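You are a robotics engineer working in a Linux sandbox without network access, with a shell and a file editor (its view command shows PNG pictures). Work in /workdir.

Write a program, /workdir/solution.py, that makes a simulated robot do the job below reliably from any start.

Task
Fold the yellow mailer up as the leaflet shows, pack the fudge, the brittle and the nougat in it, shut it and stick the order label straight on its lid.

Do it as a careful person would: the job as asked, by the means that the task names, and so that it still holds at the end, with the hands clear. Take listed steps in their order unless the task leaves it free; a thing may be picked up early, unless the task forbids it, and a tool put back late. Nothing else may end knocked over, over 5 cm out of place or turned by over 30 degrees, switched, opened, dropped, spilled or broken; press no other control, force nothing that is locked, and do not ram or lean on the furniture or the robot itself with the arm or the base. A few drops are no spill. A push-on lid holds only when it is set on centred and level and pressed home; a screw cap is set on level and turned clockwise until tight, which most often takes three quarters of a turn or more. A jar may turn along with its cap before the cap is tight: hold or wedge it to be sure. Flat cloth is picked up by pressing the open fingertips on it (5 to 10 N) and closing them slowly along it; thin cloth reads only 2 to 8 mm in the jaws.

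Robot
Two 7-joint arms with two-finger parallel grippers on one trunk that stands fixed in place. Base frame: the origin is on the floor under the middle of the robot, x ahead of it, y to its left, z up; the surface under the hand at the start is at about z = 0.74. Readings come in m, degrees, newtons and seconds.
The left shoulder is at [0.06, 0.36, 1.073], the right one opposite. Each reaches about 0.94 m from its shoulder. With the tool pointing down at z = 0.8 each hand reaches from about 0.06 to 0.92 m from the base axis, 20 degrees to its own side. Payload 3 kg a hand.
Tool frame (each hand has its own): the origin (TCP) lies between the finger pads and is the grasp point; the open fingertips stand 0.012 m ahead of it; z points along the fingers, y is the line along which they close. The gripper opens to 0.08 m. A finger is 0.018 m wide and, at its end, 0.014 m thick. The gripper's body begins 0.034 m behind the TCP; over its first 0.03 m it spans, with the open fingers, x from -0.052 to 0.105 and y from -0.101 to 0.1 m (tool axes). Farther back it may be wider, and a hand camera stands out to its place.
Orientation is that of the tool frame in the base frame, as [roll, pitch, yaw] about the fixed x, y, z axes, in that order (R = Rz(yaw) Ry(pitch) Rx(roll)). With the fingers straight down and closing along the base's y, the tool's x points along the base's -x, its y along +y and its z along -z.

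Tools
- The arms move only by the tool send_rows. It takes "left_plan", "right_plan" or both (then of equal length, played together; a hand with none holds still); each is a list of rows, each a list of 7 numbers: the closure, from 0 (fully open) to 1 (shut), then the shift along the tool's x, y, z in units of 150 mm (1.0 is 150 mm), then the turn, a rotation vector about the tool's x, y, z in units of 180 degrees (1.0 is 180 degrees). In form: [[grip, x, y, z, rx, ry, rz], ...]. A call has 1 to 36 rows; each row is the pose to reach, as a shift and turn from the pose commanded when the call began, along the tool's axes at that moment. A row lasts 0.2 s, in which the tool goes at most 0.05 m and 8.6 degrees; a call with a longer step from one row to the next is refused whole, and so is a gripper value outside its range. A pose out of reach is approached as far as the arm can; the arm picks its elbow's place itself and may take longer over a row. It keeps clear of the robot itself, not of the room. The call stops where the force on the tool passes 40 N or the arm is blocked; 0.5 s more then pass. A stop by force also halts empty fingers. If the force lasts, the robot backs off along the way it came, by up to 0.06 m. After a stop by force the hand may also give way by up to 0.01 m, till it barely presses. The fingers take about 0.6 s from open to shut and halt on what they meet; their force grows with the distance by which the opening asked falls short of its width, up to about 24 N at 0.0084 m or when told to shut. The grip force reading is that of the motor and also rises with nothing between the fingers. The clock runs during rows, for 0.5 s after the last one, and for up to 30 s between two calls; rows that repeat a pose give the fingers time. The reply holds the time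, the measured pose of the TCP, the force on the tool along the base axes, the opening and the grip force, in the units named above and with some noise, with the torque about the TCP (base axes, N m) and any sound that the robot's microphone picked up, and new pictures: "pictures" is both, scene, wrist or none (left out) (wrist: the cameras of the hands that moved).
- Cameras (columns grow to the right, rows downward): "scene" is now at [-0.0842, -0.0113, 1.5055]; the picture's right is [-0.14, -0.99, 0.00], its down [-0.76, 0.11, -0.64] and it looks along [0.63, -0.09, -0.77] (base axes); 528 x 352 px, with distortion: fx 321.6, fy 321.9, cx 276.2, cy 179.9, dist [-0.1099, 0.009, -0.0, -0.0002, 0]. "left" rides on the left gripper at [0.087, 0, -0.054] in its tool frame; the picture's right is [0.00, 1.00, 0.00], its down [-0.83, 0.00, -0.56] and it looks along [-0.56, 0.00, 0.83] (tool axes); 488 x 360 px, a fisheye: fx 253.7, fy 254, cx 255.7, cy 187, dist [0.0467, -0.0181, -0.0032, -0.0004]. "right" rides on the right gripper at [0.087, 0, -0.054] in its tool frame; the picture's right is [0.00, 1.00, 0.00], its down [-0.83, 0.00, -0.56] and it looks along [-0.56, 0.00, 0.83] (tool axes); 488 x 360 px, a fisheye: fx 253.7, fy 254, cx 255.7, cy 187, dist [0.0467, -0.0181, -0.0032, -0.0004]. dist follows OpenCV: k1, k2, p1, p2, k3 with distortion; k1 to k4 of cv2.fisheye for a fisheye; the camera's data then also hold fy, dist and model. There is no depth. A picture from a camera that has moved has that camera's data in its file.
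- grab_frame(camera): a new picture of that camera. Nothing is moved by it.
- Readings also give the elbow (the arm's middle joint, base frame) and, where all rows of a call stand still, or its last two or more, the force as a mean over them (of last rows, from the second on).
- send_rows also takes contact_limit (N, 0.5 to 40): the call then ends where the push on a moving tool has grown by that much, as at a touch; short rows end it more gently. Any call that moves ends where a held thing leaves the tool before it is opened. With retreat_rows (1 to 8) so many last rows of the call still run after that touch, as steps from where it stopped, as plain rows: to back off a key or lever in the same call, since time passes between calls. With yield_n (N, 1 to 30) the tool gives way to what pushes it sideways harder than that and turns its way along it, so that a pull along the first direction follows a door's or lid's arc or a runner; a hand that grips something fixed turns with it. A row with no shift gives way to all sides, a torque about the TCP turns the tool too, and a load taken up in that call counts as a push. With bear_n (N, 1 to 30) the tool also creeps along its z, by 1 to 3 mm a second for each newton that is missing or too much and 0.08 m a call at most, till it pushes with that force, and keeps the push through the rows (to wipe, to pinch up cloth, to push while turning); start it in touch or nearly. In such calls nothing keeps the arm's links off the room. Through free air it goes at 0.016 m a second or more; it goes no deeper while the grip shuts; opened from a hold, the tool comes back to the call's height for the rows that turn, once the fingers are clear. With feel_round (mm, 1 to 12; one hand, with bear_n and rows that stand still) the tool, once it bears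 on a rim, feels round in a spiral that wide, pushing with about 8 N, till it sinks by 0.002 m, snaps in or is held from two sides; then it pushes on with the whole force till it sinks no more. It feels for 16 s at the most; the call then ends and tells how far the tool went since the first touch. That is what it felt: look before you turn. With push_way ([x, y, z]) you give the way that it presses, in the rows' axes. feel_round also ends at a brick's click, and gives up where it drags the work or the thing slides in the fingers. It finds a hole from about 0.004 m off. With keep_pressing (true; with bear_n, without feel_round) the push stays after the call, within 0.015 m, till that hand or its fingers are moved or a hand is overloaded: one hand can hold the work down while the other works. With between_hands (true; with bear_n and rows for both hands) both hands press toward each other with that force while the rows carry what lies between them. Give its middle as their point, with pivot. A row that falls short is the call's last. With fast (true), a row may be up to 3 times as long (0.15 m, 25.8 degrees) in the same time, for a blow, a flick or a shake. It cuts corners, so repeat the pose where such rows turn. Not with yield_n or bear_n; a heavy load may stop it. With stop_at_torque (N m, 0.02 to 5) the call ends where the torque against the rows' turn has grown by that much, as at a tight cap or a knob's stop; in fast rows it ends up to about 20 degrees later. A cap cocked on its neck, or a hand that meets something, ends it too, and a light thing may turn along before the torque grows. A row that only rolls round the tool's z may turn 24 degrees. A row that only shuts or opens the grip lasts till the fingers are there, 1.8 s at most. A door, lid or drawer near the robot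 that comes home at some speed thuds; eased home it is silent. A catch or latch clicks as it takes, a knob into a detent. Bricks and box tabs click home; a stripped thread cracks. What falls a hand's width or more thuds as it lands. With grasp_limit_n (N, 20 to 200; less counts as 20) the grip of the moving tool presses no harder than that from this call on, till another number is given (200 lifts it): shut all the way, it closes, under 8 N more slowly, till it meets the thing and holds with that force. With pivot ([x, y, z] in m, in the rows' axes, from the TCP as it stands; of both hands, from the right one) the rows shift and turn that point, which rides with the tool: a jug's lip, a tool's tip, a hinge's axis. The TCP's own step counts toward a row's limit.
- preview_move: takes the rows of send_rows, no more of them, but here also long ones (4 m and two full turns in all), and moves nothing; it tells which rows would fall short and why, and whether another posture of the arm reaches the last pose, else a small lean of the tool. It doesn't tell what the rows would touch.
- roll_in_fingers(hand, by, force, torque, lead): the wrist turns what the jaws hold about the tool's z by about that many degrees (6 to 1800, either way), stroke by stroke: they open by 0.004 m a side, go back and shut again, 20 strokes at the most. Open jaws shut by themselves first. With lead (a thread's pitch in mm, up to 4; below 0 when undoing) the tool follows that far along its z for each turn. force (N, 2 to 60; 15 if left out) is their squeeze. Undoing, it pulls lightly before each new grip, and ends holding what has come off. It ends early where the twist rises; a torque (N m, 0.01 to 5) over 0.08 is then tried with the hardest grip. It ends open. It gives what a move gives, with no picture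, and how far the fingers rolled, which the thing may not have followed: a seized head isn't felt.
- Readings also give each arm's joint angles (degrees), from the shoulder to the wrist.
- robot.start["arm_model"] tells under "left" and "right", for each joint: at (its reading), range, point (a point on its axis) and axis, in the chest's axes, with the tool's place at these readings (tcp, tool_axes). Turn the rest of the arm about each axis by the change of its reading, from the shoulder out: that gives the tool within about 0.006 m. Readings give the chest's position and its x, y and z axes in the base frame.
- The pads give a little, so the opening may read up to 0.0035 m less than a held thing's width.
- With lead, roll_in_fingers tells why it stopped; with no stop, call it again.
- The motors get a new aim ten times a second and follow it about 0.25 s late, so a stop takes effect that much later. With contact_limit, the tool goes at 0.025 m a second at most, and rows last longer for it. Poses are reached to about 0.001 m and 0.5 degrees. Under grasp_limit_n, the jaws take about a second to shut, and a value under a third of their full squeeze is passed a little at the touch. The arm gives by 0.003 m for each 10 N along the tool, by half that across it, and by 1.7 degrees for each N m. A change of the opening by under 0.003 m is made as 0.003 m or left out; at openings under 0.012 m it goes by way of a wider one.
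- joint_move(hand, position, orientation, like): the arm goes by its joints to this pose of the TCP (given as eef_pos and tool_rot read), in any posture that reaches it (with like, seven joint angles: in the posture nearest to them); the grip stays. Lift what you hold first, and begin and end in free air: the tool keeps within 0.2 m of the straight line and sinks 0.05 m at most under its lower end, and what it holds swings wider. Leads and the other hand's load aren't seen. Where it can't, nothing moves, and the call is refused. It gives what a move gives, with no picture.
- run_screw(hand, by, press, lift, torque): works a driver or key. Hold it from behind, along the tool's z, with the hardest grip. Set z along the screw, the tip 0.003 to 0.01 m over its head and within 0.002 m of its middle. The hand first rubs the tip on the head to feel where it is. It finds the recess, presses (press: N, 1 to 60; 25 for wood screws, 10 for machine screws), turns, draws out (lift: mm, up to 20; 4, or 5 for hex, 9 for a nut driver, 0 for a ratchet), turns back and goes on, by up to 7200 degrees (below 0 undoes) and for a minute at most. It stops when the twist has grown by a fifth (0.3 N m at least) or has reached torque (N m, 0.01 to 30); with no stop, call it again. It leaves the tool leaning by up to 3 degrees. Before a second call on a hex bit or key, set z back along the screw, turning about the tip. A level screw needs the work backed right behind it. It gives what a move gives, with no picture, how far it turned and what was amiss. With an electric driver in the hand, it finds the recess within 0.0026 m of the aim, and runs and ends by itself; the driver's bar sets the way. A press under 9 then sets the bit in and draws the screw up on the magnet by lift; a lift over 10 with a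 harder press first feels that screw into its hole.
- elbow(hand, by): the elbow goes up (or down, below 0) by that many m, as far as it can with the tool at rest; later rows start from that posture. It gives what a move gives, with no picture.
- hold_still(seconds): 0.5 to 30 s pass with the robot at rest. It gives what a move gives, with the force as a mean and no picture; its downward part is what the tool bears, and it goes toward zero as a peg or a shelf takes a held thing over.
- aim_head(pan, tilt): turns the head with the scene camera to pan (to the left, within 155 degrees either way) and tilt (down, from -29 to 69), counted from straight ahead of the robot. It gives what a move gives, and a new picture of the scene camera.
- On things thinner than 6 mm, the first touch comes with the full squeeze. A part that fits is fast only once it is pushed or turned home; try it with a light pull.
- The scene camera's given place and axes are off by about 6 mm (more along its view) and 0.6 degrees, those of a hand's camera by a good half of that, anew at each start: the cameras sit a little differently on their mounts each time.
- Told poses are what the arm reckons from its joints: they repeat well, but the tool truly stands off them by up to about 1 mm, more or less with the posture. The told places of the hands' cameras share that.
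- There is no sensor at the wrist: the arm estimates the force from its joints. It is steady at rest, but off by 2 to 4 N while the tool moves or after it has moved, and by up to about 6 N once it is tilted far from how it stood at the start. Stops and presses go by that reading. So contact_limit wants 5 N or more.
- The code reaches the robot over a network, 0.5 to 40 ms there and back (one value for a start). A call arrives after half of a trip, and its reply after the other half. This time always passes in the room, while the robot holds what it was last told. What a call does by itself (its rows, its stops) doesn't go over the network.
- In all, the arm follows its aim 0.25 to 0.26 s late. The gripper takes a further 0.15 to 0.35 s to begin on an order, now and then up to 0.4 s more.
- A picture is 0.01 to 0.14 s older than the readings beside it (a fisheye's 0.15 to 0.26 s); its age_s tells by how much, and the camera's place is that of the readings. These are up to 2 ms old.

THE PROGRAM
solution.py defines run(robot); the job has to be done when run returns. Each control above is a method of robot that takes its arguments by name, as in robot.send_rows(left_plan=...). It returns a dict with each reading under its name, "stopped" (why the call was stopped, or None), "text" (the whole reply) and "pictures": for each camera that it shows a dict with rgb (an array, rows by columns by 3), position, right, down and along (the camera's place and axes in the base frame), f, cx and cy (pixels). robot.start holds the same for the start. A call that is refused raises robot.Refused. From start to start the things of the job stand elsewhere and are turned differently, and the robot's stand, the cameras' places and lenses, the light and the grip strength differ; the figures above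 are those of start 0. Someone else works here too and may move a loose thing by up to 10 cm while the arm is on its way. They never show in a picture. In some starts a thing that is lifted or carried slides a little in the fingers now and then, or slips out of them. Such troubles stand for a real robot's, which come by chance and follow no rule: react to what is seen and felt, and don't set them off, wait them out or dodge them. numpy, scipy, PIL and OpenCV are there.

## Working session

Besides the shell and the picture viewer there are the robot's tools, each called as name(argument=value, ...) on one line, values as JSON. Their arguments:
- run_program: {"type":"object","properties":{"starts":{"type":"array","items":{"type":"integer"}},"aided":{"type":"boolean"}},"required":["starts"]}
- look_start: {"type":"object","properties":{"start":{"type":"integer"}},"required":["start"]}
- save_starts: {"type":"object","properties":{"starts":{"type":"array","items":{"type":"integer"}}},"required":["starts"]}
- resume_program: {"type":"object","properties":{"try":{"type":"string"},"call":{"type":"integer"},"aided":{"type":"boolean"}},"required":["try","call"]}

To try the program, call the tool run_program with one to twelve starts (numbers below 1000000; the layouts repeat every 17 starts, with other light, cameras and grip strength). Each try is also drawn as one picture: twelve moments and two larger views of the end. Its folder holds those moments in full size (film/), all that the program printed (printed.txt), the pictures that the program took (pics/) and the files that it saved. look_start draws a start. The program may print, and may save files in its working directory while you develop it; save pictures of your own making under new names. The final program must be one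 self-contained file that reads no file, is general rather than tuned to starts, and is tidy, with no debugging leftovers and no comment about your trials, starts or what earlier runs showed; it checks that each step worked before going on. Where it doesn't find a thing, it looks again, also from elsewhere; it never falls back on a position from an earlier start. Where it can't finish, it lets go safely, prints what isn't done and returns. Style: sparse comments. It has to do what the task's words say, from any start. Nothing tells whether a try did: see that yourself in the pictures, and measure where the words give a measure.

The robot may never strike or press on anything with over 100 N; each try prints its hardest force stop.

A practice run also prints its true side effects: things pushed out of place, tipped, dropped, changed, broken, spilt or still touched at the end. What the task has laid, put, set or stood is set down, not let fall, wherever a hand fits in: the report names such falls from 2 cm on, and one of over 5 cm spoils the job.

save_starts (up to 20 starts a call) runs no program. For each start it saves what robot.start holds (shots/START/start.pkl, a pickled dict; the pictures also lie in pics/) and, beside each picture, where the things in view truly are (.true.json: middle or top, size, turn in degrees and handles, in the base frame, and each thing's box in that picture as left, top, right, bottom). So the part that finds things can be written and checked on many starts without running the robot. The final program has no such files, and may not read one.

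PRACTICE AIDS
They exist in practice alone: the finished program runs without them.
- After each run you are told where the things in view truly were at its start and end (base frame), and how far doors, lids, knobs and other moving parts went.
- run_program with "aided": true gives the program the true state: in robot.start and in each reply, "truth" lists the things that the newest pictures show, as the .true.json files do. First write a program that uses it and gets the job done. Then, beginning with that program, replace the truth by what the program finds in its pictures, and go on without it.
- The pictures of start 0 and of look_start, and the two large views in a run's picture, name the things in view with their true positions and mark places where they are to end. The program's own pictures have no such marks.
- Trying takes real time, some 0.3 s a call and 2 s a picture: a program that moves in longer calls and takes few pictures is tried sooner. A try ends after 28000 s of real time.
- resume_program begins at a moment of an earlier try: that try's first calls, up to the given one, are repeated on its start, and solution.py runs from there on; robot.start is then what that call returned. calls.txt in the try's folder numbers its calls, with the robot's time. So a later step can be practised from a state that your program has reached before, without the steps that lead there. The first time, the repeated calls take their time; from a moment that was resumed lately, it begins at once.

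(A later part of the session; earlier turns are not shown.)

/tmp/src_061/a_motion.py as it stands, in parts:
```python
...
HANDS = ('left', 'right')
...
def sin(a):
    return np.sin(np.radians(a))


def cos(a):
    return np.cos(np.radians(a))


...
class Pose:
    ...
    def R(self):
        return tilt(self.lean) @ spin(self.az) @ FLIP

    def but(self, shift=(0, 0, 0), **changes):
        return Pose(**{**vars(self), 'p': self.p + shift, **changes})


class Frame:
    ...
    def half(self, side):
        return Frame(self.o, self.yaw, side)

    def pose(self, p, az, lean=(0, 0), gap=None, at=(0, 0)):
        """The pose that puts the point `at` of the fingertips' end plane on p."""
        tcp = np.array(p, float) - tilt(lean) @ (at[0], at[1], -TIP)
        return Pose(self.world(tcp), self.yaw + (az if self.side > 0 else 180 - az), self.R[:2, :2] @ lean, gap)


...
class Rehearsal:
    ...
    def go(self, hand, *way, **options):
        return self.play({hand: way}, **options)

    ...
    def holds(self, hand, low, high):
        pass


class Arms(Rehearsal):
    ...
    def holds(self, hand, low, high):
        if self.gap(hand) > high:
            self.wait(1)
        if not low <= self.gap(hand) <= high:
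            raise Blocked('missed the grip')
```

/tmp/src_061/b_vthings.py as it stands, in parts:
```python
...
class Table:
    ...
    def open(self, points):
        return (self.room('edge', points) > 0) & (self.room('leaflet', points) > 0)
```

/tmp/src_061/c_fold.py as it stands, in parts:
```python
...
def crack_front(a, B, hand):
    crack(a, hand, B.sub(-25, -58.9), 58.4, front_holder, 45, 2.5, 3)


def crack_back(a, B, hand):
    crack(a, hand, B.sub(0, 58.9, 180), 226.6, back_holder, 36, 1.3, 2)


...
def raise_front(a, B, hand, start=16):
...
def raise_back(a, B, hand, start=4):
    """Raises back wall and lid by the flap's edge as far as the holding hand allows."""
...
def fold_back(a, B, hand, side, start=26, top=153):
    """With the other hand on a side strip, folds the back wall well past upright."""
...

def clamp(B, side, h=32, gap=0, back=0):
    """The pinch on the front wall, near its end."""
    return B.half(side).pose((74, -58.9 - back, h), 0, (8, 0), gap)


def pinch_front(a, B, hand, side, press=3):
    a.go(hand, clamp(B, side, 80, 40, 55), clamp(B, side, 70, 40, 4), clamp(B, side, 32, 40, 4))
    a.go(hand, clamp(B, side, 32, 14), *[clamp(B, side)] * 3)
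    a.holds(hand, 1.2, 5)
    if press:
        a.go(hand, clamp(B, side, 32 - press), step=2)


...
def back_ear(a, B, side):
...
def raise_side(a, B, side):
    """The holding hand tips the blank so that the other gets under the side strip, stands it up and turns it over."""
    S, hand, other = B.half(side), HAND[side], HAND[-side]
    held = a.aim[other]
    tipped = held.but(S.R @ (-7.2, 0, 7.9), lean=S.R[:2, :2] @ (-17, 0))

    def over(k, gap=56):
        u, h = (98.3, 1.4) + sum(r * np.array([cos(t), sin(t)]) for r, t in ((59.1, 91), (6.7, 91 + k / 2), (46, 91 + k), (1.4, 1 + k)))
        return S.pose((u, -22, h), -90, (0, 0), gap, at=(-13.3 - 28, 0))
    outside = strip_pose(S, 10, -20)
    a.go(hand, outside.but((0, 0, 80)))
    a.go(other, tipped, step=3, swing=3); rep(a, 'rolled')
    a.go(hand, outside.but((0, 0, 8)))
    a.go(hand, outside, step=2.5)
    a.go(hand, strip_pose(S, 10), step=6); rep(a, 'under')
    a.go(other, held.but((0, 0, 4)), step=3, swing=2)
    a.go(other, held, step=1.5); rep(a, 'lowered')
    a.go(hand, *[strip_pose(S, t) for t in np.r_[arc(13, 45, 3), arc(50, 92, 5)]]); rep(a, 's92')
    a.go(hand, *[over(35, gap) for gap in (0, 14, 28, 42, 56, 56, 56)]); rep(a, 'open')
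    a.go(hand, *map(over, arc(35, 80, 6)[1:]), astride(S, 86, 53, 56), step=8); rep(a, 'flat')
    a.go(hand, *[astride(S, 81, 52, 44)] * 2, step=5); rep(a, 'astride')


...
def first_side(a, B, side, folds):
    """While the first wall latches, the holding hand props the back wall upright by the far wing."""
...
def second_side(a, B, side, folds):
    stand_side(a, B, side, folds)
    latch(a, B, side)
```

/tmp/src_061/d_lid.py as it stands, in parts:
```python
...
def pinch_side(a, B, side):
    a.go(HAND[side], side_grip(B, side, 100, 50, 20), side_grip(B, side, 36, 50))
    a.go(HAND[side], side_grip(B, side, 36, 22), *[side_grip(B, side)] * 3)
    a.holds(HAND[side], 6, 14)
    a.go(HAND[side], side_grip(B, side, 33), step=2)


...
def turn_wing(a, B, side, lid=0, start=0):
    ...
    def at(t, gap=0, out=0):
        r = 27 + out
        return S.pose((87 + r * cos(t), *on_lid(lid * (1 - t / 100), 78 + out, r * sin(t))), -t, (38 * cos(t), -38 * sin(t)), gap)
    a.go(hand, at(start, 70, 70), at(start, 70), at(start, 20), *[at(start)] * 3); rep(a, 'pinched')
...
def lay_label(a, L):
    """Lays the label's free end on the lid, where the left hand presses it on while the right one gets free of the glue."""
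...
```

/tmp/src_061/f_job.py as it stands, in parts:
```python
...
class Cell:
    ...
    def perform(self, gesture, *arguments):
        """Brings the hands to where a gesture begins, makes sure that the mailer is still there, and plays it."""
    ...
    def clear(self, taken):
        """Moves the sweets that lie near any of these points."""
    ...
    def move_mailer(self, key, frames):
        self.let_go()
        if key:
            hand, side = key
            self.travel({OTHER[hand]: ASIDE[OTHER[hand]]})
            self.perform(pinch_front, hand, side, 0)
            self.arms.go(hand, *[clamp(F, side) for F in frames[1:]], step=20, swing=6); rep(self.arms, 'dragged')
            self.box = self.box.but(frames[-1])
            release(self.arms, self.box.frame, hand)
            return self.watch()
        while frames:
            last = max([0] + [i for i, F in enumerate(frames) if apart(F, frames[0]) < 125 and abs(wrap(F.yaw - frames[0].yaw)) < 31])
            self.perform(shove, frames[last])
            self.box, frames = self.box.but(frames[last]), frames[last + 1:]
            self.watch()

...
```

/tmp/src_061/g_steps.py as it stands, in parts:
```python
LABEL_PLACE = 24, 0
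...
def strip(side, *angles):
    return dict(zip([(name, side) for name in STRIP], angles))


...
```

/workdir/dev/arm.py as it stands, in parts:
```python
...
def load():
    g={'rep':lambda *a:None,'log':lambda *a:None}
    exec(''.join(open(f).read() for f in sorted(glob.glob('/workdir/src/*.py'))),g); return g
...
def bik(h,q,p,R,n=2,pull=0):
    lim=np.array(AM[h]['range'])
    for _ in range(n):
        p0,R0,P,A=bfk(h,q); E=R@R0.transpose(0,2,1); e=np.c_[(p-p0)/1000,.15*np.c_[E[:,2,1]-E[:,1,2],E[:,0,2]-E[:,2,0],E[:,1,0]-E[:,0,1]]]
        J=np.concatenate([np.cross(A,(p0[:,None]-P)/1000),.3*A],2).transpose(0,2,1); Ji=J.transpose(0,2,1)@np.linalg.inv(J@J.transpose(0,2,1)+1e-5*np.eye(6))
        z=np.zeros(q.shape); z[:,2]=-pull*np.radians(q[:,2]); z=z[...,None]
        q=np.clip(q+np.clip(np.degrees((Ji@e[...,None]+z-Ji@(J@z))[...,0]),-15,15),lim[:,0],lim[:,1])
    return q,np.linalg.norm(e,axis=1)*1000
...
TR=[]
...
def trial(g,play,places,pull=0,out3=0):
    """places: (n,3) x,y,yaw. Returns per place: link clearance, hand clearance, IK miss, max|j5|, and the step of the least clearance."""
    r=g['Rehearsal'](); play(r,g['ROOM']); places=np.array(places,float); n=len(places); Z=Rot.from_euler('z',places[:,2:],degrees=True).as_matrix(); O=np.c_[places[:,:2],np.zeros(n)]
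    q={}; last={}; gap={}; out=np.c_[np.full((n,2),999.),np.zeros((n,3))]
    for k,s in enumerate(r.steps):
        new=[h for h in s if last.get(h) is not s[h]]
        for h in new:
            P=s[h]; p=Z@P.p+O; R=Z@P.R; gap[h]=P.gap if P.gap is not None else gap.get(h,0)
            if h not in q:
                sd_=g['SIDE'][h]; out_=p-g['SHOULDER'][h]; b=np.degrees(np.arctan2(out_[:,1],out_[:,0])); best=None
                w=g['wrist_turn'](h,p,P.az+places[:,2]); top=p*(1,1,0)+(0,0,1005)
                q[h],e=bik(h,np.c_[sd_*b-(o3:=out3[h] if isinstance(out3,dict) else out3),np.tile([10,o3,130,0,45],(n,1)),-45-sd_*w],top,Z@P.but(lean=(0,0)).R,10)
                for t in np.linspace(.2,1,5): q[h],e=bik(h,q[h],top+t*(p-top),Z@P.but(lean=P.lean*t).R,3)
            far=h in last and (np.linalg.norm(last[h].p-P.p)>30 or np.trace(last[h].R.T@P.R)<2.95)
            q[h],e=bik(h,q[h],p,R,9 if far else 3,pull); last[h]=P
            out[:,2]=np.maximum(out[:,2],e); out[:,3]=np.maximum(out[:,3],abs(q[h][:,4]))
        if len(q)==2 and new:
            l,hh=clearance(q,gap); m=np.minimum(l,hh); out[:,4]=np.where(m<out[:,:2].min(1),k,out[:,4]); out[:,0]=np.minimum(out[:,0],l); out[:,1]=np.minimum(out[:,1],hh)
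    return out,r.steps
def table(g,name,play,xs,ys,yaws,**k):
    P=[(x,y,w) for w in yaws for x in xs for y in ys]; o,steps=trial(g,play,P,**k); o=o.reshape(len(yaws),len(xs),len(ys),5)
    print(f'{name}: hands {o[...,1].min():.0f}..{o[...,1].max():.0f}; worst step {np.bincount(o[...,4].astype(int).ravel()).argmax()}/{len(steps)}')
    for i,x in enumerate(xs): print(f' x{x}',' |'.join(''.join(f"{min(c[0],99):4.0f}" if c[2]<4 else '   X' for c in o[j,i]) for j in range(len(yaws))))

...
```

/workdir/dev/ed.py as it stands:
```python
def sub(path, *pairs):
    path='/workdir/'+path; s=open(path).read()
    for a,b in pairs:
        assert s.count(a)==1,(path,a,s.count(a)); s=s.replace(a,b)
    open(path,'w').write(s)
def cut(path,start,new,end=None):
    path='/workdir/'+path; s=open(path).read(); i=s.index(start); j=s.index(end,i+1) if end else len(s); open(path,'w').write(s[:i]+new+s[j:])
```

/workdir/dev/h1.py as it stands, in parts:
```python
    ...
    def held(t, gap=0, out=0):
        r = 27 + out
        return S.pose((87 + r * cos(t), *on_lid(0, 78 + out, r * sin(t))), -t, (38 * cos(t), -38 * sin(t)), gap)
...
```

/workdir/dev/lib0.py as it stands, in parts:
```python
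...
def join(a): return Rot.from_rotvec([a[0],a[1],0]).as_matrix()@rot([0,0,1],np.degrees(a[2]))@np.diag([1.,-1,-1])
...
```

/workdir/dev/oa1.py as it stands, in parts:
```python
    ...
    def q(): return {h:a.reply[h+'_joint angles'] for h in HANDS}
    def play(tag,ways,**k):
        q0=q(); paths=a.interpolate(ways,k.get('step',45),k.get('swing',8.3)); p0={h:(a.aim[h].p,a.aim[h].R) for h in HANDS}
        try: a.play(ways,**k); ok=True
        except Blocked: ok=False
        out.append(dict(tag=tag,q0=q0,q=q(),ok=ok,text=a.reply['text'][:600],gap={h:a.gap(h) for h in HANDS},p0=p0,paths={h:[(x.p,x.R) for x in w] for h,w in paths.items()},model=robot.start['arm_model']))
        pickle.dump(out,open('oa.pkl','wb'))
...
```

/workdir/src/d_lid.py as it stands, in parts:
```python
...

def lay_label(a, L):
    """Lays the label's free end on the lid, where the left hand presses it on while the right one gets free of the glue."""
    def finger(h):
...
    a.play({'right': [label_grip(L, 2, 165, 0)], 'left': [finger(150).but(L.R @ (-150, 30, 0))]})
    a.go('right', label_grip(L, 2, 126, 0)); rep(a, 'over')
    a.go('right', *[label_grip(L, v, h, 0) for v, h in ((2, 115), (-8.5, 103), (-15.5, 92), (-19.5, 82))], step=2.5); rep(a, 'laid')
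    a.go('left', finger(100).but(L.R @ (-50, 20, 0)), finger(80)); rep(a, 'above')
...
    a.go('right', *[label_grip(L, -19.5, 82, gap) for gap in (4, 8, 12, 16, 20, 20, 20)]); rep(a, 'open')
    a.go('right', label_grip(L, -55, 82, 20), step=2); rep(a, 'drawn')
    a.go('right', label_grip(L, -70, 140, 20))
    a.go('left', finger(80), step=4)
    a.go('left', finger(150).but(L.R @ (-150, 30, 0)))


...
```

```bash
cd /workdir/dev; python - <<'E'
exec(open('ed.py').read())
sub('/workdir/src/c_fold.py',('''def clamp(B, side, h=32, gap=0, back=0):
    """The pinch on the front wall, near its end."""
    return B.half(side).pose((74, -58.9 - back, h), 0, (8, 0), gap)


def pinch_front(a, B, hand, side, press=3):
    a.go(hand, clamp(B, side, 80, 40, 55), clamp(B, side, 70, 40, 4), clamp(B, side, 32, 40, 4))
    a.go(hand, clamp(B, side, 32, 14), *[clamp(B, side)] * 3)
    a.holds(hand, 1.2, 5)
    if press:
        a.go(hand, clamp(B, side, 32 - press), step=2)
''','''def clamp(B, side, lean=8, h=32, gap=0, back=0):
    """The pinch on the front wall, near its end."""
    return B.half(side).pose((78.5 - 0.56 * lean, -58.9 - back, h), 0, (lean, 0), gap)


def pinch_front(a, B, hand, side, lean=16, press=3):
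    a.go(hand, clamp(B, side, lean, 80, 40, 55), clamp(B, side, lean, 70, 40, 4), clamp(B, side, lean, 32, 40, 4))
    a.go(hand, clamp(B, side, lean, gap=14), *[clamp(B, side, lean)] * 3)
    a.holds(hand, 1.2, 5)
    if press:
        a.go(hand, clamp(B, side, lean, 32 - press), step=2)
'''),("tipped = held.but(S.R @ (-7.2, 0, 7.9), lean=S.R[:2, :2] @ (-17, 0))","tipped = held.but(S.R @ (-7.2, 0, 8.2), lean=held.lean + S.R[:2, :2] @ (-9, 0))"))
sub('/workdir/src/f_job.py',("self.perform(pinch_front, hand, side, 0)","self.perform(pinch_front, hand, side, 8, 0)"))
E
cat > arm1.py <<'E'
from arm import *
g=load(); globals().update(g)
def show(name,play,places,n,o=35):
    r=trial(g,play,places,out3=o)[0]; print(f'{name:24s}',' |'.join(''.join(f"{min(c[0],99):4.0f}" if c[2]<8 else '   X' for c in row) for row in r.reshape(-1,n,5)),f'hands {np.median(r[:,1]):.0f} j5 {np.median(r[:,3]):.0f}')
P=[(x,y,-90) for x in(490,540,590,640) for y in(-60,0,60,120)]
F={'front':90,'back':80,'lid':5}
for G in(back_ear,front_ear,lean_lid,first_side):
    show(G.__name__,lambda a,B:(pinch_front(a,B,'left',-1),a.steps.__delitem__(slice(0,-1)),G(a,B,1,*([{**F,**strip(1,0,0,0)}] if 'side' in G.__name__ else []))),P,4)
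for G in(turn_wing,squeeze_wing,bend_flap,shut_lid):
    show(G.__name__,lambda a,B:(pinch_side(a,B,-1),a.steps.__delitem__(slice(0,-1)),G(a,B,1)),P,4)
show('lay_label',lambda a,B:lay_label(a,B.sub(*LABEL_PLACE)),P,4)
for w in(-195,-180,-165):
  P=[(x,y,w) for x in(490,540,590,640) for y in(0,60,120)]; print(w)
  show('front',lambda a,B:(crack_front(a,B,'left'),raise_front(a,B,'left')),P,3)
  show('back',lambda a,B:(crack_back(a,B,'right'),raise_back(a,B,'right')),P,3)
  for s in(1,-1): show(f'fold_back {s}',lambda a,B:fold_back(a,B,'right',s),P,3)
E
python arm1.py
```

```text
back_ear                    X   X   X  -7 | -11   4   2  -6 |  -0   8   0  -5 |  11   7   1  -3 hands 13 j5 44
front_ear                  99  99  98  77 |  99  97  86  74 |  84  77  69  60 |  65  61  55  49 hands 47 j5 31
lean_lid                   97  99  99  99 |  98  99  99  99 |  98  99   X   X |   X   X   X   X hands 78 j5 21
first_side                 84  76  58  20 |  66  58  48  36 |  49  43  35  27 |  36  32  26  21 hands 9 j5 27
turn_wing                   X   X   X   X |   X   X   X   X |   X   X   X  27 |   X   X   5  14 hands 28 j5 104
squeeze_wing               99  99  99  99 |  99  99  99  99 |  99  99  99  99 |  99  99  99  99 hands 74 j5 59
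bend_flap                  63  65  67  70 |  62  65  67  70 |  62  65  67  70 |  61  64  67  69 hands 14 j5 131
shut_lid                    X  68  76   X |  59  66  72  77 |  58  63   X   X |   X   X   X   X hands 52 j5 95
lay_label                  85  82   X   X |  88   X   X   X |  90  86  83   X |  92  88  85  83 hands 22 j5 20
-195
front                      67  84  83 |  63  75  77 |  59  67  71 |  52  57  60 hands 0 j5 29
back                       72  71  67 |  64  58  52 |  55  49  41 |  46  40  33 hands 42 j5 40
fold_back 1               -44 -38 -34 |   X -71 -61 |   X   X   X |   X   X   X hands 55 j5 82
fold_back -1                X  41   X |  42   X  41 |  41  41   X |  41  41  43 hands 55 j5 88
-180
front                      65  76  81 |  56  63  65 |  49  52  51 |  40  41  39 hands 0 j5 30
back                       79  78  77 |  77  75  74 |  75  73  71 |  73  70  62 hands 42 j5 34
fold_back 1               -41 -40 -38 | -54 -38 -36 |   X   X   X |   X   X   X hands 55 j5 43
fold_back -1                X  44  41 |  43   X  41 |  45  42  41 |  43  41  41 hands 55 j5 78
-165
front                      64  75  84 |  66  73  71 |  60  57  52 |  49  45  39 hands 0 j5 34
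back                       82  82  81 |  81  80  80 |  80  79  78 |  79  78  76 hands 42 j5 32
fold_back 1               -45 -44 -43 | -44 -44 -42 |   X -41 -41 |   X   X   X hands 55 j5 21
fold_back -1                X   X  45 |   X   X   X |  48  43   X |  50  46  43 hands 55 j5 67Traceback (most recent call last):
  File "<stdin>", line 2, in <module>
  File "<string>", line 2, in sub
FileNotFoundError: [Errno 2] No such file or directory: '/workdir//workdir/src/c_fold.py'
```

```bash
cd /workdir; python - <<'E'
exec(open('dev/ed.py').read())
sub('src/c_fold.py',('''def clamp(B, side, h=32, gap=0, back=0):
    """The pinch on the front wall, near its end."""
    return B.half(side).pose((74, -58.9 - back, h), 0, (8, 0), gap)


def pinch_front(a, B, hand, side, press=3):
    a.go(hand, clamp(B, side, 80, 40, 55), clamp(B, side, 70, 40, 4), clamp(B, side, 32, 40, 4))
    a.go(hand, clamp(B, side, 32, 14), *[clamp(B, side)] * 3)
    a.holds(hand, 1.2, 5)
    if press:
        a.go(hand, clamp(B, side, 32 - press), step=2)
''','''def clamp(B, side, lean=8, h=32, gap=0, back=0):
    """The pinch on the front wall, near its end."""
    return B.half(side).pose((78.5 - 0.56 * lean, -58.9 - back, h), 0, (lean, 0), gap)


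def pinch_front(a, B, hand, side, lean=16, press=3):
    a.go(hand, clamp(B, side, lean, 80, 40, 55), clamp(B, side, lean, 70, 40, 4), clamp(B, side, lean, 32, 40, 4))
    a.go(hand, clamp(B, side, lean, gap=14), *[clamp(B, side, lean)] * 3)
    a.holds(hand, 1.2, 5)
    if press:
        a.go(hand, clamp(B, side, lean, 32 - press), step=2)
'''),("tipped = held.but(S.R @ (-7.2, 0, 7.9), lean=S.R[:2, :2] @ (-17, 0))","tipped = held.but(S.R @ (-7.2, 0, 8.2), lean=held.lean + S.R[:2, :2] @ (-9, 0))"))
sub('src/f_job.py',("self.perform(pinch_front, hand, side, 0)","self.perform(pinch_front, hand, side, 8, 0)"))
s=open('dev/arm.py').read()
s=s.replace("q[h],e=bik(h,q[h],p,R,9 if far else 3,pull); last[h]=P","q[h],e=bik(h,q[h],p,R,14 if far else 7,pull); last[h]=P")
s+='''
def show(g,name,play,places,n,o=35):
    r=trial(g,play,places,out3=o)[0]; print(f'{name:20s}',' |'.join(''.join(f"{min(c[0],99):4.0f}" if c[2]<8 else '   X' for c in row) for row in r.reshape(-1,n,5)),f'hands {np.median(r[:,1]):.0f} j5',r[:,3].reshape(-1,n).max(1).round().astype(int).tolist())
'''
open('dev/arm.py','w').write(s)
E
cd dev; cat > arm1.py <<'E'
from arm import *
g=load(); globals().update(g)
P=[(x,y,-90) for x in(490,540,590) for y in(-40,30,100)]
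for G,H in((back_ear,pinch_front),(turn_wing,pinch_side),(bend_flap,pinch_side),(shut_lid,pinch_side)):
  for o in(-20,0,20,40):
    show(g,f'{G.__name__} {o}',lambda a,B:(H(a,B,'left',-1),a.steps.__delitem__(slice(0,-1)),G(a,B,1)),P,3,{'left':35,'right':o})
for o in(0,20): show(g,f'lay_label {o}',lambda a,B:lay_label(a,B.sub(*LABEL_PLACE)),P,3,o)
P=[(x,y,-180) for x in(520,560,600) for y in(0,60,120)]
for o in((0,0),(20,20),(35,0),(0,35)): show(g,f'fold_back {o}',lambda a,B:fold_back(a,B,'right',-1),P,3,dict(zip(HANDS,o)))
E
python arm1.py
```

```text
back_ear -20            6 -17 -53 |   8  -9 -36 |  10  -6 -26 hands 20 j5 [104, 92, 80]
back_ear 0             11 -17 -51 |  12  -9 -34 |  15  -6 -24 hands 20 j5 [104, 87, 70]
back_ear 20            38  40 -51 |  15  -9 -32 |  15  -4 -19 hands 20 j5 [131, 75, 56]
back_ear 40             X -17 -49 |  16  -8 -26 |  15  -1 -10 hands 20 j5 [109, 61, 41]Traceback (most recent call last):
  File "/workdir/dev/arm1.py", line 6, in <module>
    show(g,f'{G.__name__} {o}',lambda a,B:(H(a,B,'left',-1),a.steps.__delitem__(slice(0,-1)),G(a,B,1)),P,3,{'left':35,'right':o})
    ~~~~^^^^^^^^^^^^^^^^^^^^^^^^^^^^^^^^^^^^^^^^^^^^^^^^^^^^^^^^^^^^^^^^^^^^^^^^^^^^^^^^^^^^^^^^^^^^^^^^^^^^^^^^^^^^^^^^^^^^^^^^^
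  File "/workdir/dev/arm.py", line 65, in show
    r=trial(g,play,places,out3=o)[0]; print(f'{name:20s}',' |'.join(''.join(f"{min(c[0],99):4.0f}" if c[2]<8 else '   X' for c in row) for row in r.reshape(-1,n,5)),f'hands {np.median(r[:,1]):.0f} j5',r[:,3].reshape(-1,n).max(1).round().astype(int).tolist())
      ~~~~~^^^^^^^^^^^^^^^^^^^^^^
  File "/workdir/dev/arm.py", line 37, in trial
    r=g['Rehearsal'](); play(r,g['ROOM']); places=np.array(places,float); n=len(places); Z=Rot.from_euler('z',places[:,2:],degrees=True).as_matrix(); O=np.c_[places[:,:2],np.zeros(n)]
                        ~~~~^^^^^^^^^^^^^
  File "/workdir/dev/arm1.py", line 6, in <lambda>
    show(g,f'{G.__name__} {o}',lambda a,B:(H(a,B,'left',-1),a.steps.__delitem__(slice(0,-1)),G(a,B,1)),P,3,{'left':35,'right':o})
                                           ~^^^^^^^^^^^^^^^
TypeError: pinch_side() takes 3 positional arguments but 4 were given
```

```bash
cd /workdir/dev; cat > arm1.py <<'E'
from arm import *
g=load(); globals().update(g)
P=[(x,y,-90) for x in(500,550,600) for y in(-40,30,100)]
for lean in(0,4,8,12):
  for oh in(30,50):
    show(g,f'lean {lean} out {oh}',lambda a,B:(pinch_front(a,B,'left',-1,lean),a.steps.__delitem__(slice(0,-1)),back_ear(a,B,1)),P,3,{'left':oh,'right':45})
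for G,H in((turn_wing,pinch_side),(bend_flap,pinch_side),(shut_lid,pinch_side)):
  for o in(-20,0,20,40):
    show(g,f'{G.__name__} {o}',lambda a,B:(H(a,B,-1),a.steps.__delitem__(slice(0,-1)),G(a,B,1)),P,3,{'left':35,'right':o})
for o in(0,20): show(g,f'lay_label {o}',lambda a,B:lay_label(a,B.sub(*LABEL_PLACE)),P,3,o)
P=[(x,y,-180) for x in(520,560,600) for y in(0,60,120)]
for o in((0,0),(20,20),(35,0),(0,35)): show(g,f'fold_back {o}',lambda a,B:fold_back(a,B,'right',-1),P,3,dict(zip(HANDS,o)))
E
python arm1.py
```

```text
lean 0 out 30         -36 -14  11 | -23  -1   4 |  -8  -0  -1 hands 5 j5 [83, 52, 34]
lean 0 out 50         -36 -14  12 | -23  -1  23 |  -8  12  19 hands 5 j5 [83, 52, 39]
lean 4 out 30         -24  -3   4 | -12   3  -1 |   3   1  -2 hands 9 j5 [83, 52, 34]
lean 4 out 50         -24  -3  22 | -12  10  28 |   3  20  21 hands 9 j5 [83, 52, 35]
lean 8 out 30         -12   3 -12 |  -0   0  -9 |   9   0  -6 hands 13 j5 [83, 52, 34]
lean 8 out 50         -12   8  24 |  -0  20  26 |  14  23  21 hands 13 j5 [83, 52, 34]
lean 12 out 30         -0  -9 -35 |  11  -7 -20 |  10  -2 -10 hands 16 j5 [83, 52, 34]
lean 12 out 50         -0  19  13 |  11  25  21 |  24  24  20 hands 16 j5 [83, 52, 34]
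turn_wing -20          -4  -9 -13 |   3  -4   X |  -5 -24  17 hands 28 j5 [164, 164, 153]
turn_wing 0             X  -9 -13 |   3  -3   X |   7 -15  18 hands 28 j5 [164, 164, 163]
turn_wing 20            X  -9 -13 |   3  -3   X |   X   X  18 hands 28 j5 [164, 164, 114]
turn_wing 40            X  -9   X |   X   X   X |   X  -6  21 hands 19 j5 [164, 127, 99]
bend_flap -20          50   X  80 |  57  64  69 |  43  51  58 hands 14 j5 [134, 63, 52]
bend_flap 0            58  60  62 |  53  53  54 |  60   X  76 hands 14 j5 [136, 137, 67]
bend_flap 20           62  64  67 |  60  63  66 |  58  61  66 hands 14 j5 [138, 139, 140]
bend_flap 40           64  67  70 |  64  67  70 |  64  67  70 hands 14 j5 [139, 141, 143]
shut_lid -20           46  50  54 |  44  47  52 |  43  44   X hands 52 j5 [78, 63, 63]
shut_lid 0             51  56  63 |  49  54  60 |  47  52   X hands 52 j5 [112, 63, 63]
shut_lid 20            56  65  73 |  55  63  69 |  54  62   X hands 52 j5 [112, 112, 110]
shut_lid 40            64  74  81 |  63  70  76 |  60  70   X hands 52 j5 [112, 112, 111]
lay_label 0            79  79   X |  80  79   X |  82  79   X hands 22 j5 [145, 139, 134]
lay_label 20           81  79   X |  83   X   X |  85  81  80 hands 22 j5 [146, 130, 53]
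fold_back (0, 0)       52   X   X |  71  45   X |  66  57   X hands 55 j5 [108, 103, 93]
fold_back (20, 20)      X   X  45 |  53   X   X |  52  46  42 hands 55 j5 [94, 103, 96]
fold_back (35, 0)       X   X  57 |  53   X  52 |  64  53  45 hands 55 j5 [100, 92, 97]
fold_back (0, 35)      48   X   X |  47  43   X |  45  42   X hands 55 j5 [108, 103, 93]
```

```bash
cd /workdir; sed -i 's/def pinch_front(a, B, hand, side, lean=16/def pinch_front(a, B, hand, side, lean=12/' src/c_fold.py; grep -h -i -m2 -E "in reach|fall short|would fall" runs/0[0-4]*/log.txt runs/0[0-4]*/printed.txt 2>/dev/null | cut -c1-330 | sort | uniq | awk 'NR%9==1' | head -3; cd dev; python - <<'E'
s=open('arm.py').read()
s=s.replace("r=g['Rehearsal'](); play(r,g['ROOM']);","r=g['Rehearsal'](); play(r,g['ROOM']); r.steps=fine(g,r.steps);")
s=s.replace("q[h],e=bik(h,q[h],p,R,14 if far else 7,pull); last[h]=P","old=q[h]; q[h],e=bik(h,q[h],p,R,3,pull); out[:,3]=np.maximum(out[:,3],abs(q[h]-old).max(1)*(h in last)); last[h]=P")
s=s.replace("; out[:,3]=np.maximum(out[:,3],abs(q[h][:,4]))","")
s=s.replace("f\"{min(c[0],99):4.0f}\" if c[2]<8 else '   X' for c in row) for row in r.reshape(-1,n,5)),f'hands {np.median(r[:,1]):.0f} j5',r[:,3].reshape(-1,n).max(1).round().astype(int).tolist())","f\"{min(c[0],99):4.0f}/{c[3]:<2.0f}\" if c[2]<5 else '   X   ' for c in row) for row in r.reshape(-1,n,5)))")
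s+='''
def fine(g,steps):
    out=[steps[0]]
    for s in steps[1:]:
        o=out[-1]; legs={h:(o[h],s[h]) for h in s if h in o and (np.abs(o[h].p-s[h].p).max()>1e-6 or np.abs(o[h].R-s[h].R).max()>1e-6)}
        n=int(max([1]+[np.ceil(max(np.linalg.norm(a.p-b.p)/15,(abs(g['wrap'](b.az-a.az))+np.linalg.norm(a.lean-b.lean))/3)) for a,b in legs.values()]))
        for t in np.arange(1,n+1)/n: out.append({**s,**o,**{h:g['Pose'](a.p+t*(b.p-a.p),a.az+t*g['wrap'](b.az-a.az),a.lean+t*(b.lean-a.lean),b.gap) for h,(a,b) in legs.items()}})
    return out
'''
open('arm.py','w').write(s)
E
cat > arm1.py <<'E'
from arm import *
g=load(); globals().update(g)
P=[(x,y,-90) for x in(500,550,600) for y in(-40,30,100)]
for G,H,os in((back_ear,pinch_front,(45,60)),(turn_wing,pinch_side,(-20,0,30,60,80)),(bend_flap,pinch_side,(-20,20,60)),(shut_lid,pinch_side,(-20,20))):
  for o in os:
    show(g,f'{G.__name__} {o}',lambda a,B:(H(a,B,*['left']*(H is pinch_front),-1),a.steps.__delitem__(slice(0,-1)),G(a,B,1)),P,3,{'left':50,'right':o})
E
python arm1.py
```

```text
PV (0, -30, 0) every row is in reach
back_ear 45             0/7   20/5   14/4  |  12/4   25/4   22/3  |  24/3   25/3   20/3 
back_ear 60             4/7   26/5   20/3  |  20/4   30/3   27/3  |  33/3   29/3   26/2 
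turn_wing -20           X     -9/3    X    |   3/3   -8/3    X    |  -9/3  -26/3   25/5 
turn_wing 0             X      X      X    |   X     -3/4    X    |   1/5  -19/5   26/5 
turn_wing 30            X      X      X    |   X      X      X    |   X      X     29/5 
turn_wing 60            X      X      X    |   X      X     21/12 |   X     -2/8   36/4 
turn_wing 80            X      X      X    |   X      X     31/5  | -37/17   9/5   49/4 
bend_flap -20          52/13   X      X    |  57/7   63/5   68/5  |   X     51/5   58/5 
bend_flap 20           62/10  64/8    X    |  61/10  63/8   67/7  |  59/12  62/9   66/7 
bend_flap 60           66/8   69/7    X    |  67/8   69/7   72/6  |  67/8   70/7   73/6 
shut_lid -20           46/8   50/8    X    |  44/6   47/8   32/10 |  43/8    X      X   
shut_lid 20            56/11  65/9    X    |  55/12  63/9   62/10 |  54/13  61/12   X   
```

```bash
cd /workdir; python - <<'E'
exec(open('dev/ed.py').read())
sub('src/d_lid.py',("r = 27 + out","r = 30 + out"),("-t, (38 * cos(t), -38 * sin(t)), gap)","-t, (WL * cos(t), -WL * sin(t)), gap)"))
E
cd dev; cat > arm1.py <<'E'
from arm import *
g=load(); globals().update(g)
P=[(x,y,-90) for x in(510,550,590) for y in(-50,10,70)]
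def held(G,H=pinch_side): return lambda a,B:(H(a,B,*['left']*(H is pinch_front),-1),a.steps.__delitem__(slice(0,-1)),G(a,B,1))
for wl in(20,25):
  g['WL']=wl
  for o in(20,45,70): show(g,f'wing {wl} {o}',held(turn_wing),P,3,{'left':50,'right':o})
for G in(squeeze_wing,bend_flap,shut_lid): show(g,G.__name__,held(G),P,3,50)
for G in(front_ear,lean_lid,lambda a,B,s:first_side(a,B,s,{'lid':0,**strip(1,0,0,0)}),lambda a,B,s:second_side(a,B,s,{'lid':0,**strip(1,0,0,0)})): show(g,G.__name__,held(G,pinch_front),P,3,50)
for o in(0,25,50): show(g,f'lay_label {o}',lambda a,B:lay_label(a,B.sub(*LABEL_PLACE)),P,3,o)
E
python arm1.py
```

```text
wing 20 20             72/5   75/4   78/4  |  55/4   62/4   69/3  |  44/3   54/3   64/3 
wing 20 45             85/5   90/4   90/4  |  79/4   87/4   94/3  |  70/3   80/3   89/3 
wing 20 70             90/6   90/4   90/4  |  93/6   93/4   94/3  |  85/4   95/3   96/3 
wing 25 20              9/6   28/6   46/6  |  15/4   32/3   48/3  |  19/3   35/3   50/3 
wing 25 45             18/6   42/5   64/4  |  32/4   52/4   73/3  |  43/3   61/3   77/3 
wing 25 70             27/7   58/5   86/4  |  53/7   75/4   89/3  |  67/4   85/3   92/3 
squeeze_wing           99/2   99/2   99/2  |  99/2   99/2   99/2  |  99/2   99/2   99/2 
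bend_flap              65/9   67/7   69/6  |  66/9   68/7   70/6  |  66/9   68/7   70/6 
shut_lid               66/10  74/8   80/10 |  64/10  70/8   76/9  |  62/10  68/8    X   
front_ear              99/12  99/6   99/3  |  99/6   99/4   99/3  |  99/4   99/3   99/2 
lean_lid               99/6   99/6   99/7  |  99/7   99/8   99/11 |  99/10  99/15   X   
<lambda>               99/7   99/8   89/8  |  93/6   85/6   77/7  |  82/5   75/5   67/6 
<lambda>               99/6   99/5   85/6  |  93/5   83/5   70/5  |  79/4   69/4   58/5 
lay_label 0            79/3   79/3    X    |  80/3   79/3    X    |  82/3   80/3    X   
lay_label 25           83/3   80/4    X    |  85/4    X      X    |   X      X      X   
lay_label 50           91/4    X      X    |   X      X      X    |  93/2   90/2    X   
```

```bash
cd /workdir; sed -i 's/WL \* cos(t), -WL \* sin(t)/23 * cos(t), -23 * sin(t)/' src/d_lid.py; sed -n '110,200p' src/d_lid.py; cd dev; cat > arm1.py <<'E'
from arm import *
g=load(); globals().update(g)
TR.clear(); trial(g,lambda a,B:lay_label(a,B.sub(*LABEL_PLACE)),[(550,70,-90)],out3=25)
for h in HANDS: Q=np.array([q[h][0] for d,q in TR]); print(h,Q.min(0).round(),Q.max(0).round())
for w in(-192,-168):
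  P=[(x,y,w) for x in(500,550,600) for y in(0,60,120)]; print(w)
  for o in(10,40):
    show(g,f'front {o}',lambda a,B:(crack_front(a,B,'left'),raise_front(a,B,'left')),P,3,o)
    show(g,f'back {o}',lambda a,B:(crack_back(a,B,'right'),raise_back(a,B,'right')),P,3,o)
    show(g,f'fold_back {o}',lambda a,B:fold_back(a,B,'right',-1),P,3,o)
TR.clear(); trial(g,lambda a,B:fold_back(a,B,'right',-1),[(550,60,-180)],out3=25)
for h in HANDS: Q=np.array([q[h][0] for d,q in TR]); print(h,Q.min(0).round(),Q.max(0).round())
E
python arm1.py
```

```text
    straight = F.pose((14, v, h), 180, (0, -38), gap, at=(0, -gap / 2))
    return Pose.of(straight.p, straight.R @ turn((0, 52, 0)), gap)


def peel(a, F, hand):
    a.go(hand, label_grip(F, -79, 150, 32), label_grip(F, -69, 66, 32))
    a.go(hand, label_grip(F, -39, 66, 32), step=8); rep(a, 'at label')
    a.go(hand, *[label_grip(F, -28 - 0.34 * gap, 83.5 - 0.55 * gap, gap) for gap in (24, 16, 8, 0, 0, 0)]); rep(a, 'pinched')
    a.go(hand, label_grip(F, -24, 92, 0), label_grip(F, -4, 124, 0), step=4)
    a.go(hand, label_grip(F, -4, 165, 0), step=6); rep(a, 'peeled')
    a.holds(hand, 0.15, 2)


def lay_label(a, L):
    """Lays the label's free end on the lid, where the left hand presses it on while the right one gets free of the glue."""
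    def finger(h):
        return L.pose((-4, 21, h), 122, (-30, 33), 0)
    a.play({'right': [label_grip(L, 2, 165, 0)], 'left': [finger(150).but(L.R @ (-150, 30, 0))]})
    a.go('right', label_grip(L, 2, 126, 0)); rep(a, 'over')
    a.go('right', *[label_grip(L, v, h, 0) for v, h in ((2, 115), (-8.5, 103), (-15.5, 92), (-19.5, 82))], step=2.5); rep(a, 'laid')
    a.go('left', finger(100).but(L.R @ (-50, 20, 0)), finger(80)); rep(a, 'above')
    a.go('left', *[finger(64)] * 4, step=2); rep(a, 'pressed')
    a.go('right', *[label_grip(L, -19.5, 82, gap) for gap in (4, 8, 12, 16, 20, 20, 20)]); rep(a, 'open')
    a.go('right', label_grip(L, -55, 82, 20), step=2); rep(a, 'drawn')
    a.go('right', label_grip(L, -70, 140, 20))
    a.go('left', finger(80), step=4)
    a.go('left', finger(150).but(L.R @ (-150, 30, 0)))


def smooth_label(a, L, hand):
    a.go(hand, L.pose((0, 26, 120), -90, gap=0))
    for u, v in ((0, 28), (14, 28), (-14, 28), (-14, 9), (14, 9), (14, -9), (-14, -9), (-14, -28), (14, -28)):
        a.go(hand, L.pose((u, v, 66), -90, gap=0), step=12)
        a.go(hand, *[L.pose((u, v, h), -90, gap=0) for h in (57, 57, 57, 66)], step=3)
    a.go(hand, L.pose((0, 0, 120), -90, gap=0))


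SQUEEZE = 4.5


def sweet_grip(F, az, h, gap):
    return Pose(F.o + (0, 0, TIP + h), az, gap=gap)


def lower(a, hand, pose, slack):
    """Goes down to the pose, or until something bears the hand no more than `slack` above it."""
    try:
        a.go(hand, pose, step=5, contact_limit=9)
    except Blocked:
        if a.aim[hand].p[2] > pose.p[2] + slack:
            raise


def open_and_rise(a, hand, gap, shift=(0, 0, 0)):
    opened = a.aim[hand].but(shift, gap=gap)
    a.go(hand, *[opened] * 4, opened.but((0, 0, 85)))


def pick(a, F, hand, az, width):
    gap = min(width + 26, 80)
    a.go(hand, sweet_grip(F, az, 26, gap))
    lower(a, hand, sweet_grip(F, az, 7, gap), 3)
    a.go(hand, *[sweet_grip(F, az, 7, width - SQUEEZE)] * 4); rep(a, 'gripped')
    a.holds(hand, width - 6, width + 3)
    a.go(hand, sweet_grip(F, az, 30, width - SQUEEZE), step=12)


def set_down(a, F, hand, az, width):
    a.go(hand, sweet_grip(F, az, 30, width - SQUEEZE), step=35)
    a.holds(hand, width - 6, width + 3)
    lower(a, hand, sweet_grip(F, az, 7.5, width - SQUEEZE), 10); rep(a, 'down')
    open_and_rise(a, hand, min(width + 18, 80))


def put_in(a, B, hand, u):
    """Takes a sweet low to the mailer, over its wall and down: beside a wall, or with u = 0 between the other two."""
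    side, lean, gap = SIDE[hand], -6 * np.sign(u), 40 - SQUEEZE
    u0, v0, _ = B.local(a.aim[hand].p) if hand in a.aim else (0, 0, 0)
    out = side * max(side * u0, 255)
    if v0 > 60:
        a.go(hand, a.aim[hand].but(B.R @ (out - u0, 0, 0)), step=35)
    a.go(hand, B.pose((side * 240, -8, 30), -90, gap=gap), B.pose((side * 160, -8, 45), -90, gap=gap), step=35)
    a.holds(hand, 34, 43)
    a.go(hand, *[B.pose((x, -4, h), -90, (lean, 0), gap) for x, h in ((side * 140, 80), (u, 80), (u, 40))], step=25)
    a.holds(hand, 34, 43)
    lower(a, hand, B.pose((u, -4, 21.5 if u == 0 else 13), -90, (lean, 0), gap), 10); rep(a, 'in')
    open_and_rise(a, hand, 47, B.R @ (lean / 2, 0, 0))
left [ -17.   36.   26.   98.   19.   63. -148.] [  -4.   47.   29.  100.   21.   78. -141.]
right [-32.  67.  67. 133.   7. -33.  47.] [-29.  80.  74. 144.  18. -30.  55.]
-192
front 10              -19/3    4/3   24/3  | -13/3    5/3   22/3  |  -9/3    6/3   20/3 
back 10                52/4   45/4   38/4  |  43/4   36/4   28/4  |  36/3   29/4   20/3 
fold_back 10            X      X      X    |  52/6    X      X    |  54/4    X      X   
front 40               72/3   86/3   88/3  |  67/2   77/3   81/3  |  61/2   66/3   68/3 
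back 40                74/12  73/8   72/6  |  72/5   66/4   60/4  |  62/3   56/3   49/3 
fold_back 40           41/13  41/18   X    |  41/6    X     42/25 |  41/5   41/7    X   
-168
front 10                6/3   -0/4   -3/4  |  -1/3   -7/3  -10/3  |  -5/3  -10/3  -14/3 
back 10                78/2   76/2   75/2  |  76/2   74/2   72/2  |  74/2   73/2   67/2 
fold_back 10            X      X      X    |  60/2    X      X    |  66/2   57/3   46/4 
front 40               72/4   83/4   91/5  |  73/3   73/3   69/3  |  61/2   58/2   51/2 
back 40                82/2   81/2   81/3  |  81/2   80/2   79/2  |  79/2   78/2   77/2 
fold_back 40            X      X     42/12 |   X      X     41/9  |  47/3   43/4    X   
left [ 10.   5.  18. 142. -92.  16.  88.] [ 18.  27.  30. 154. -51.  17. 119.]
right [ -22.   12.   22.  111.   18.   12. -135.] [ 21.  43.  35. 136.  53.  41. -65.]
```

```bash
cd /workdir; ls; wc -l src/*.py; cat mk; ls dev
```

```text
__pycache__
dev
lf
lg
mk
pics
runs
shots
solution.py
src
start0
v
  221 src/a_motion.py
  239 src/b_vision.py
  110 src/b_vthings.py
  254 src/c_fold.py
  196 src/d_lid.py
   99 src/e_plan.py
  290 src/f_job.py
  236 src/g_steps.py
 1645 total
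#!/bin/bash
cd /workdir; cat src/a_motion.py src/b_vision.py src/b_vthings.py src/[c-z]_*.py dev/dbg.py "$@" > solution.py; python dev/check.py solution.py
a_old.py
arm.py
arm1.py
caps-1.npy
caps1.npy
check.py
dbg.py
e1.py
e10.py
e11.py
e12.py
e13.py
e14.py
e15.py
e16.py
e2.py
e3.py
e4.py
e5.py
e6.py
e7.py
e8.py
e9.py
ed.py
exp.py
f.sh
f1.py
f2.py
f3.py
f4.py
fake.py
g.sh
g1.py
h1.py
ik.py
kin.py
l1.py
l2.py
l3.py
l4.py
lib0.py
m.py
o.py
o1.py
oa.py
oa1.py
oa2.py
oa3.py
oa4.py
oa5.py
oaS.pkl
p1.py
p2.py
r.py
sh.py
sheet.py
sim.py
t0.py
t1.py
t2.py
t3.py
t4.py
t5.py
t6.py
top.py
v1.py
v2.py
v3.py
v4.py
vis.py
x1.py
x2.py
x3.py
x4.py
x5.py
x6.py
x7.py
x8.py
x9.py
y1.py
```

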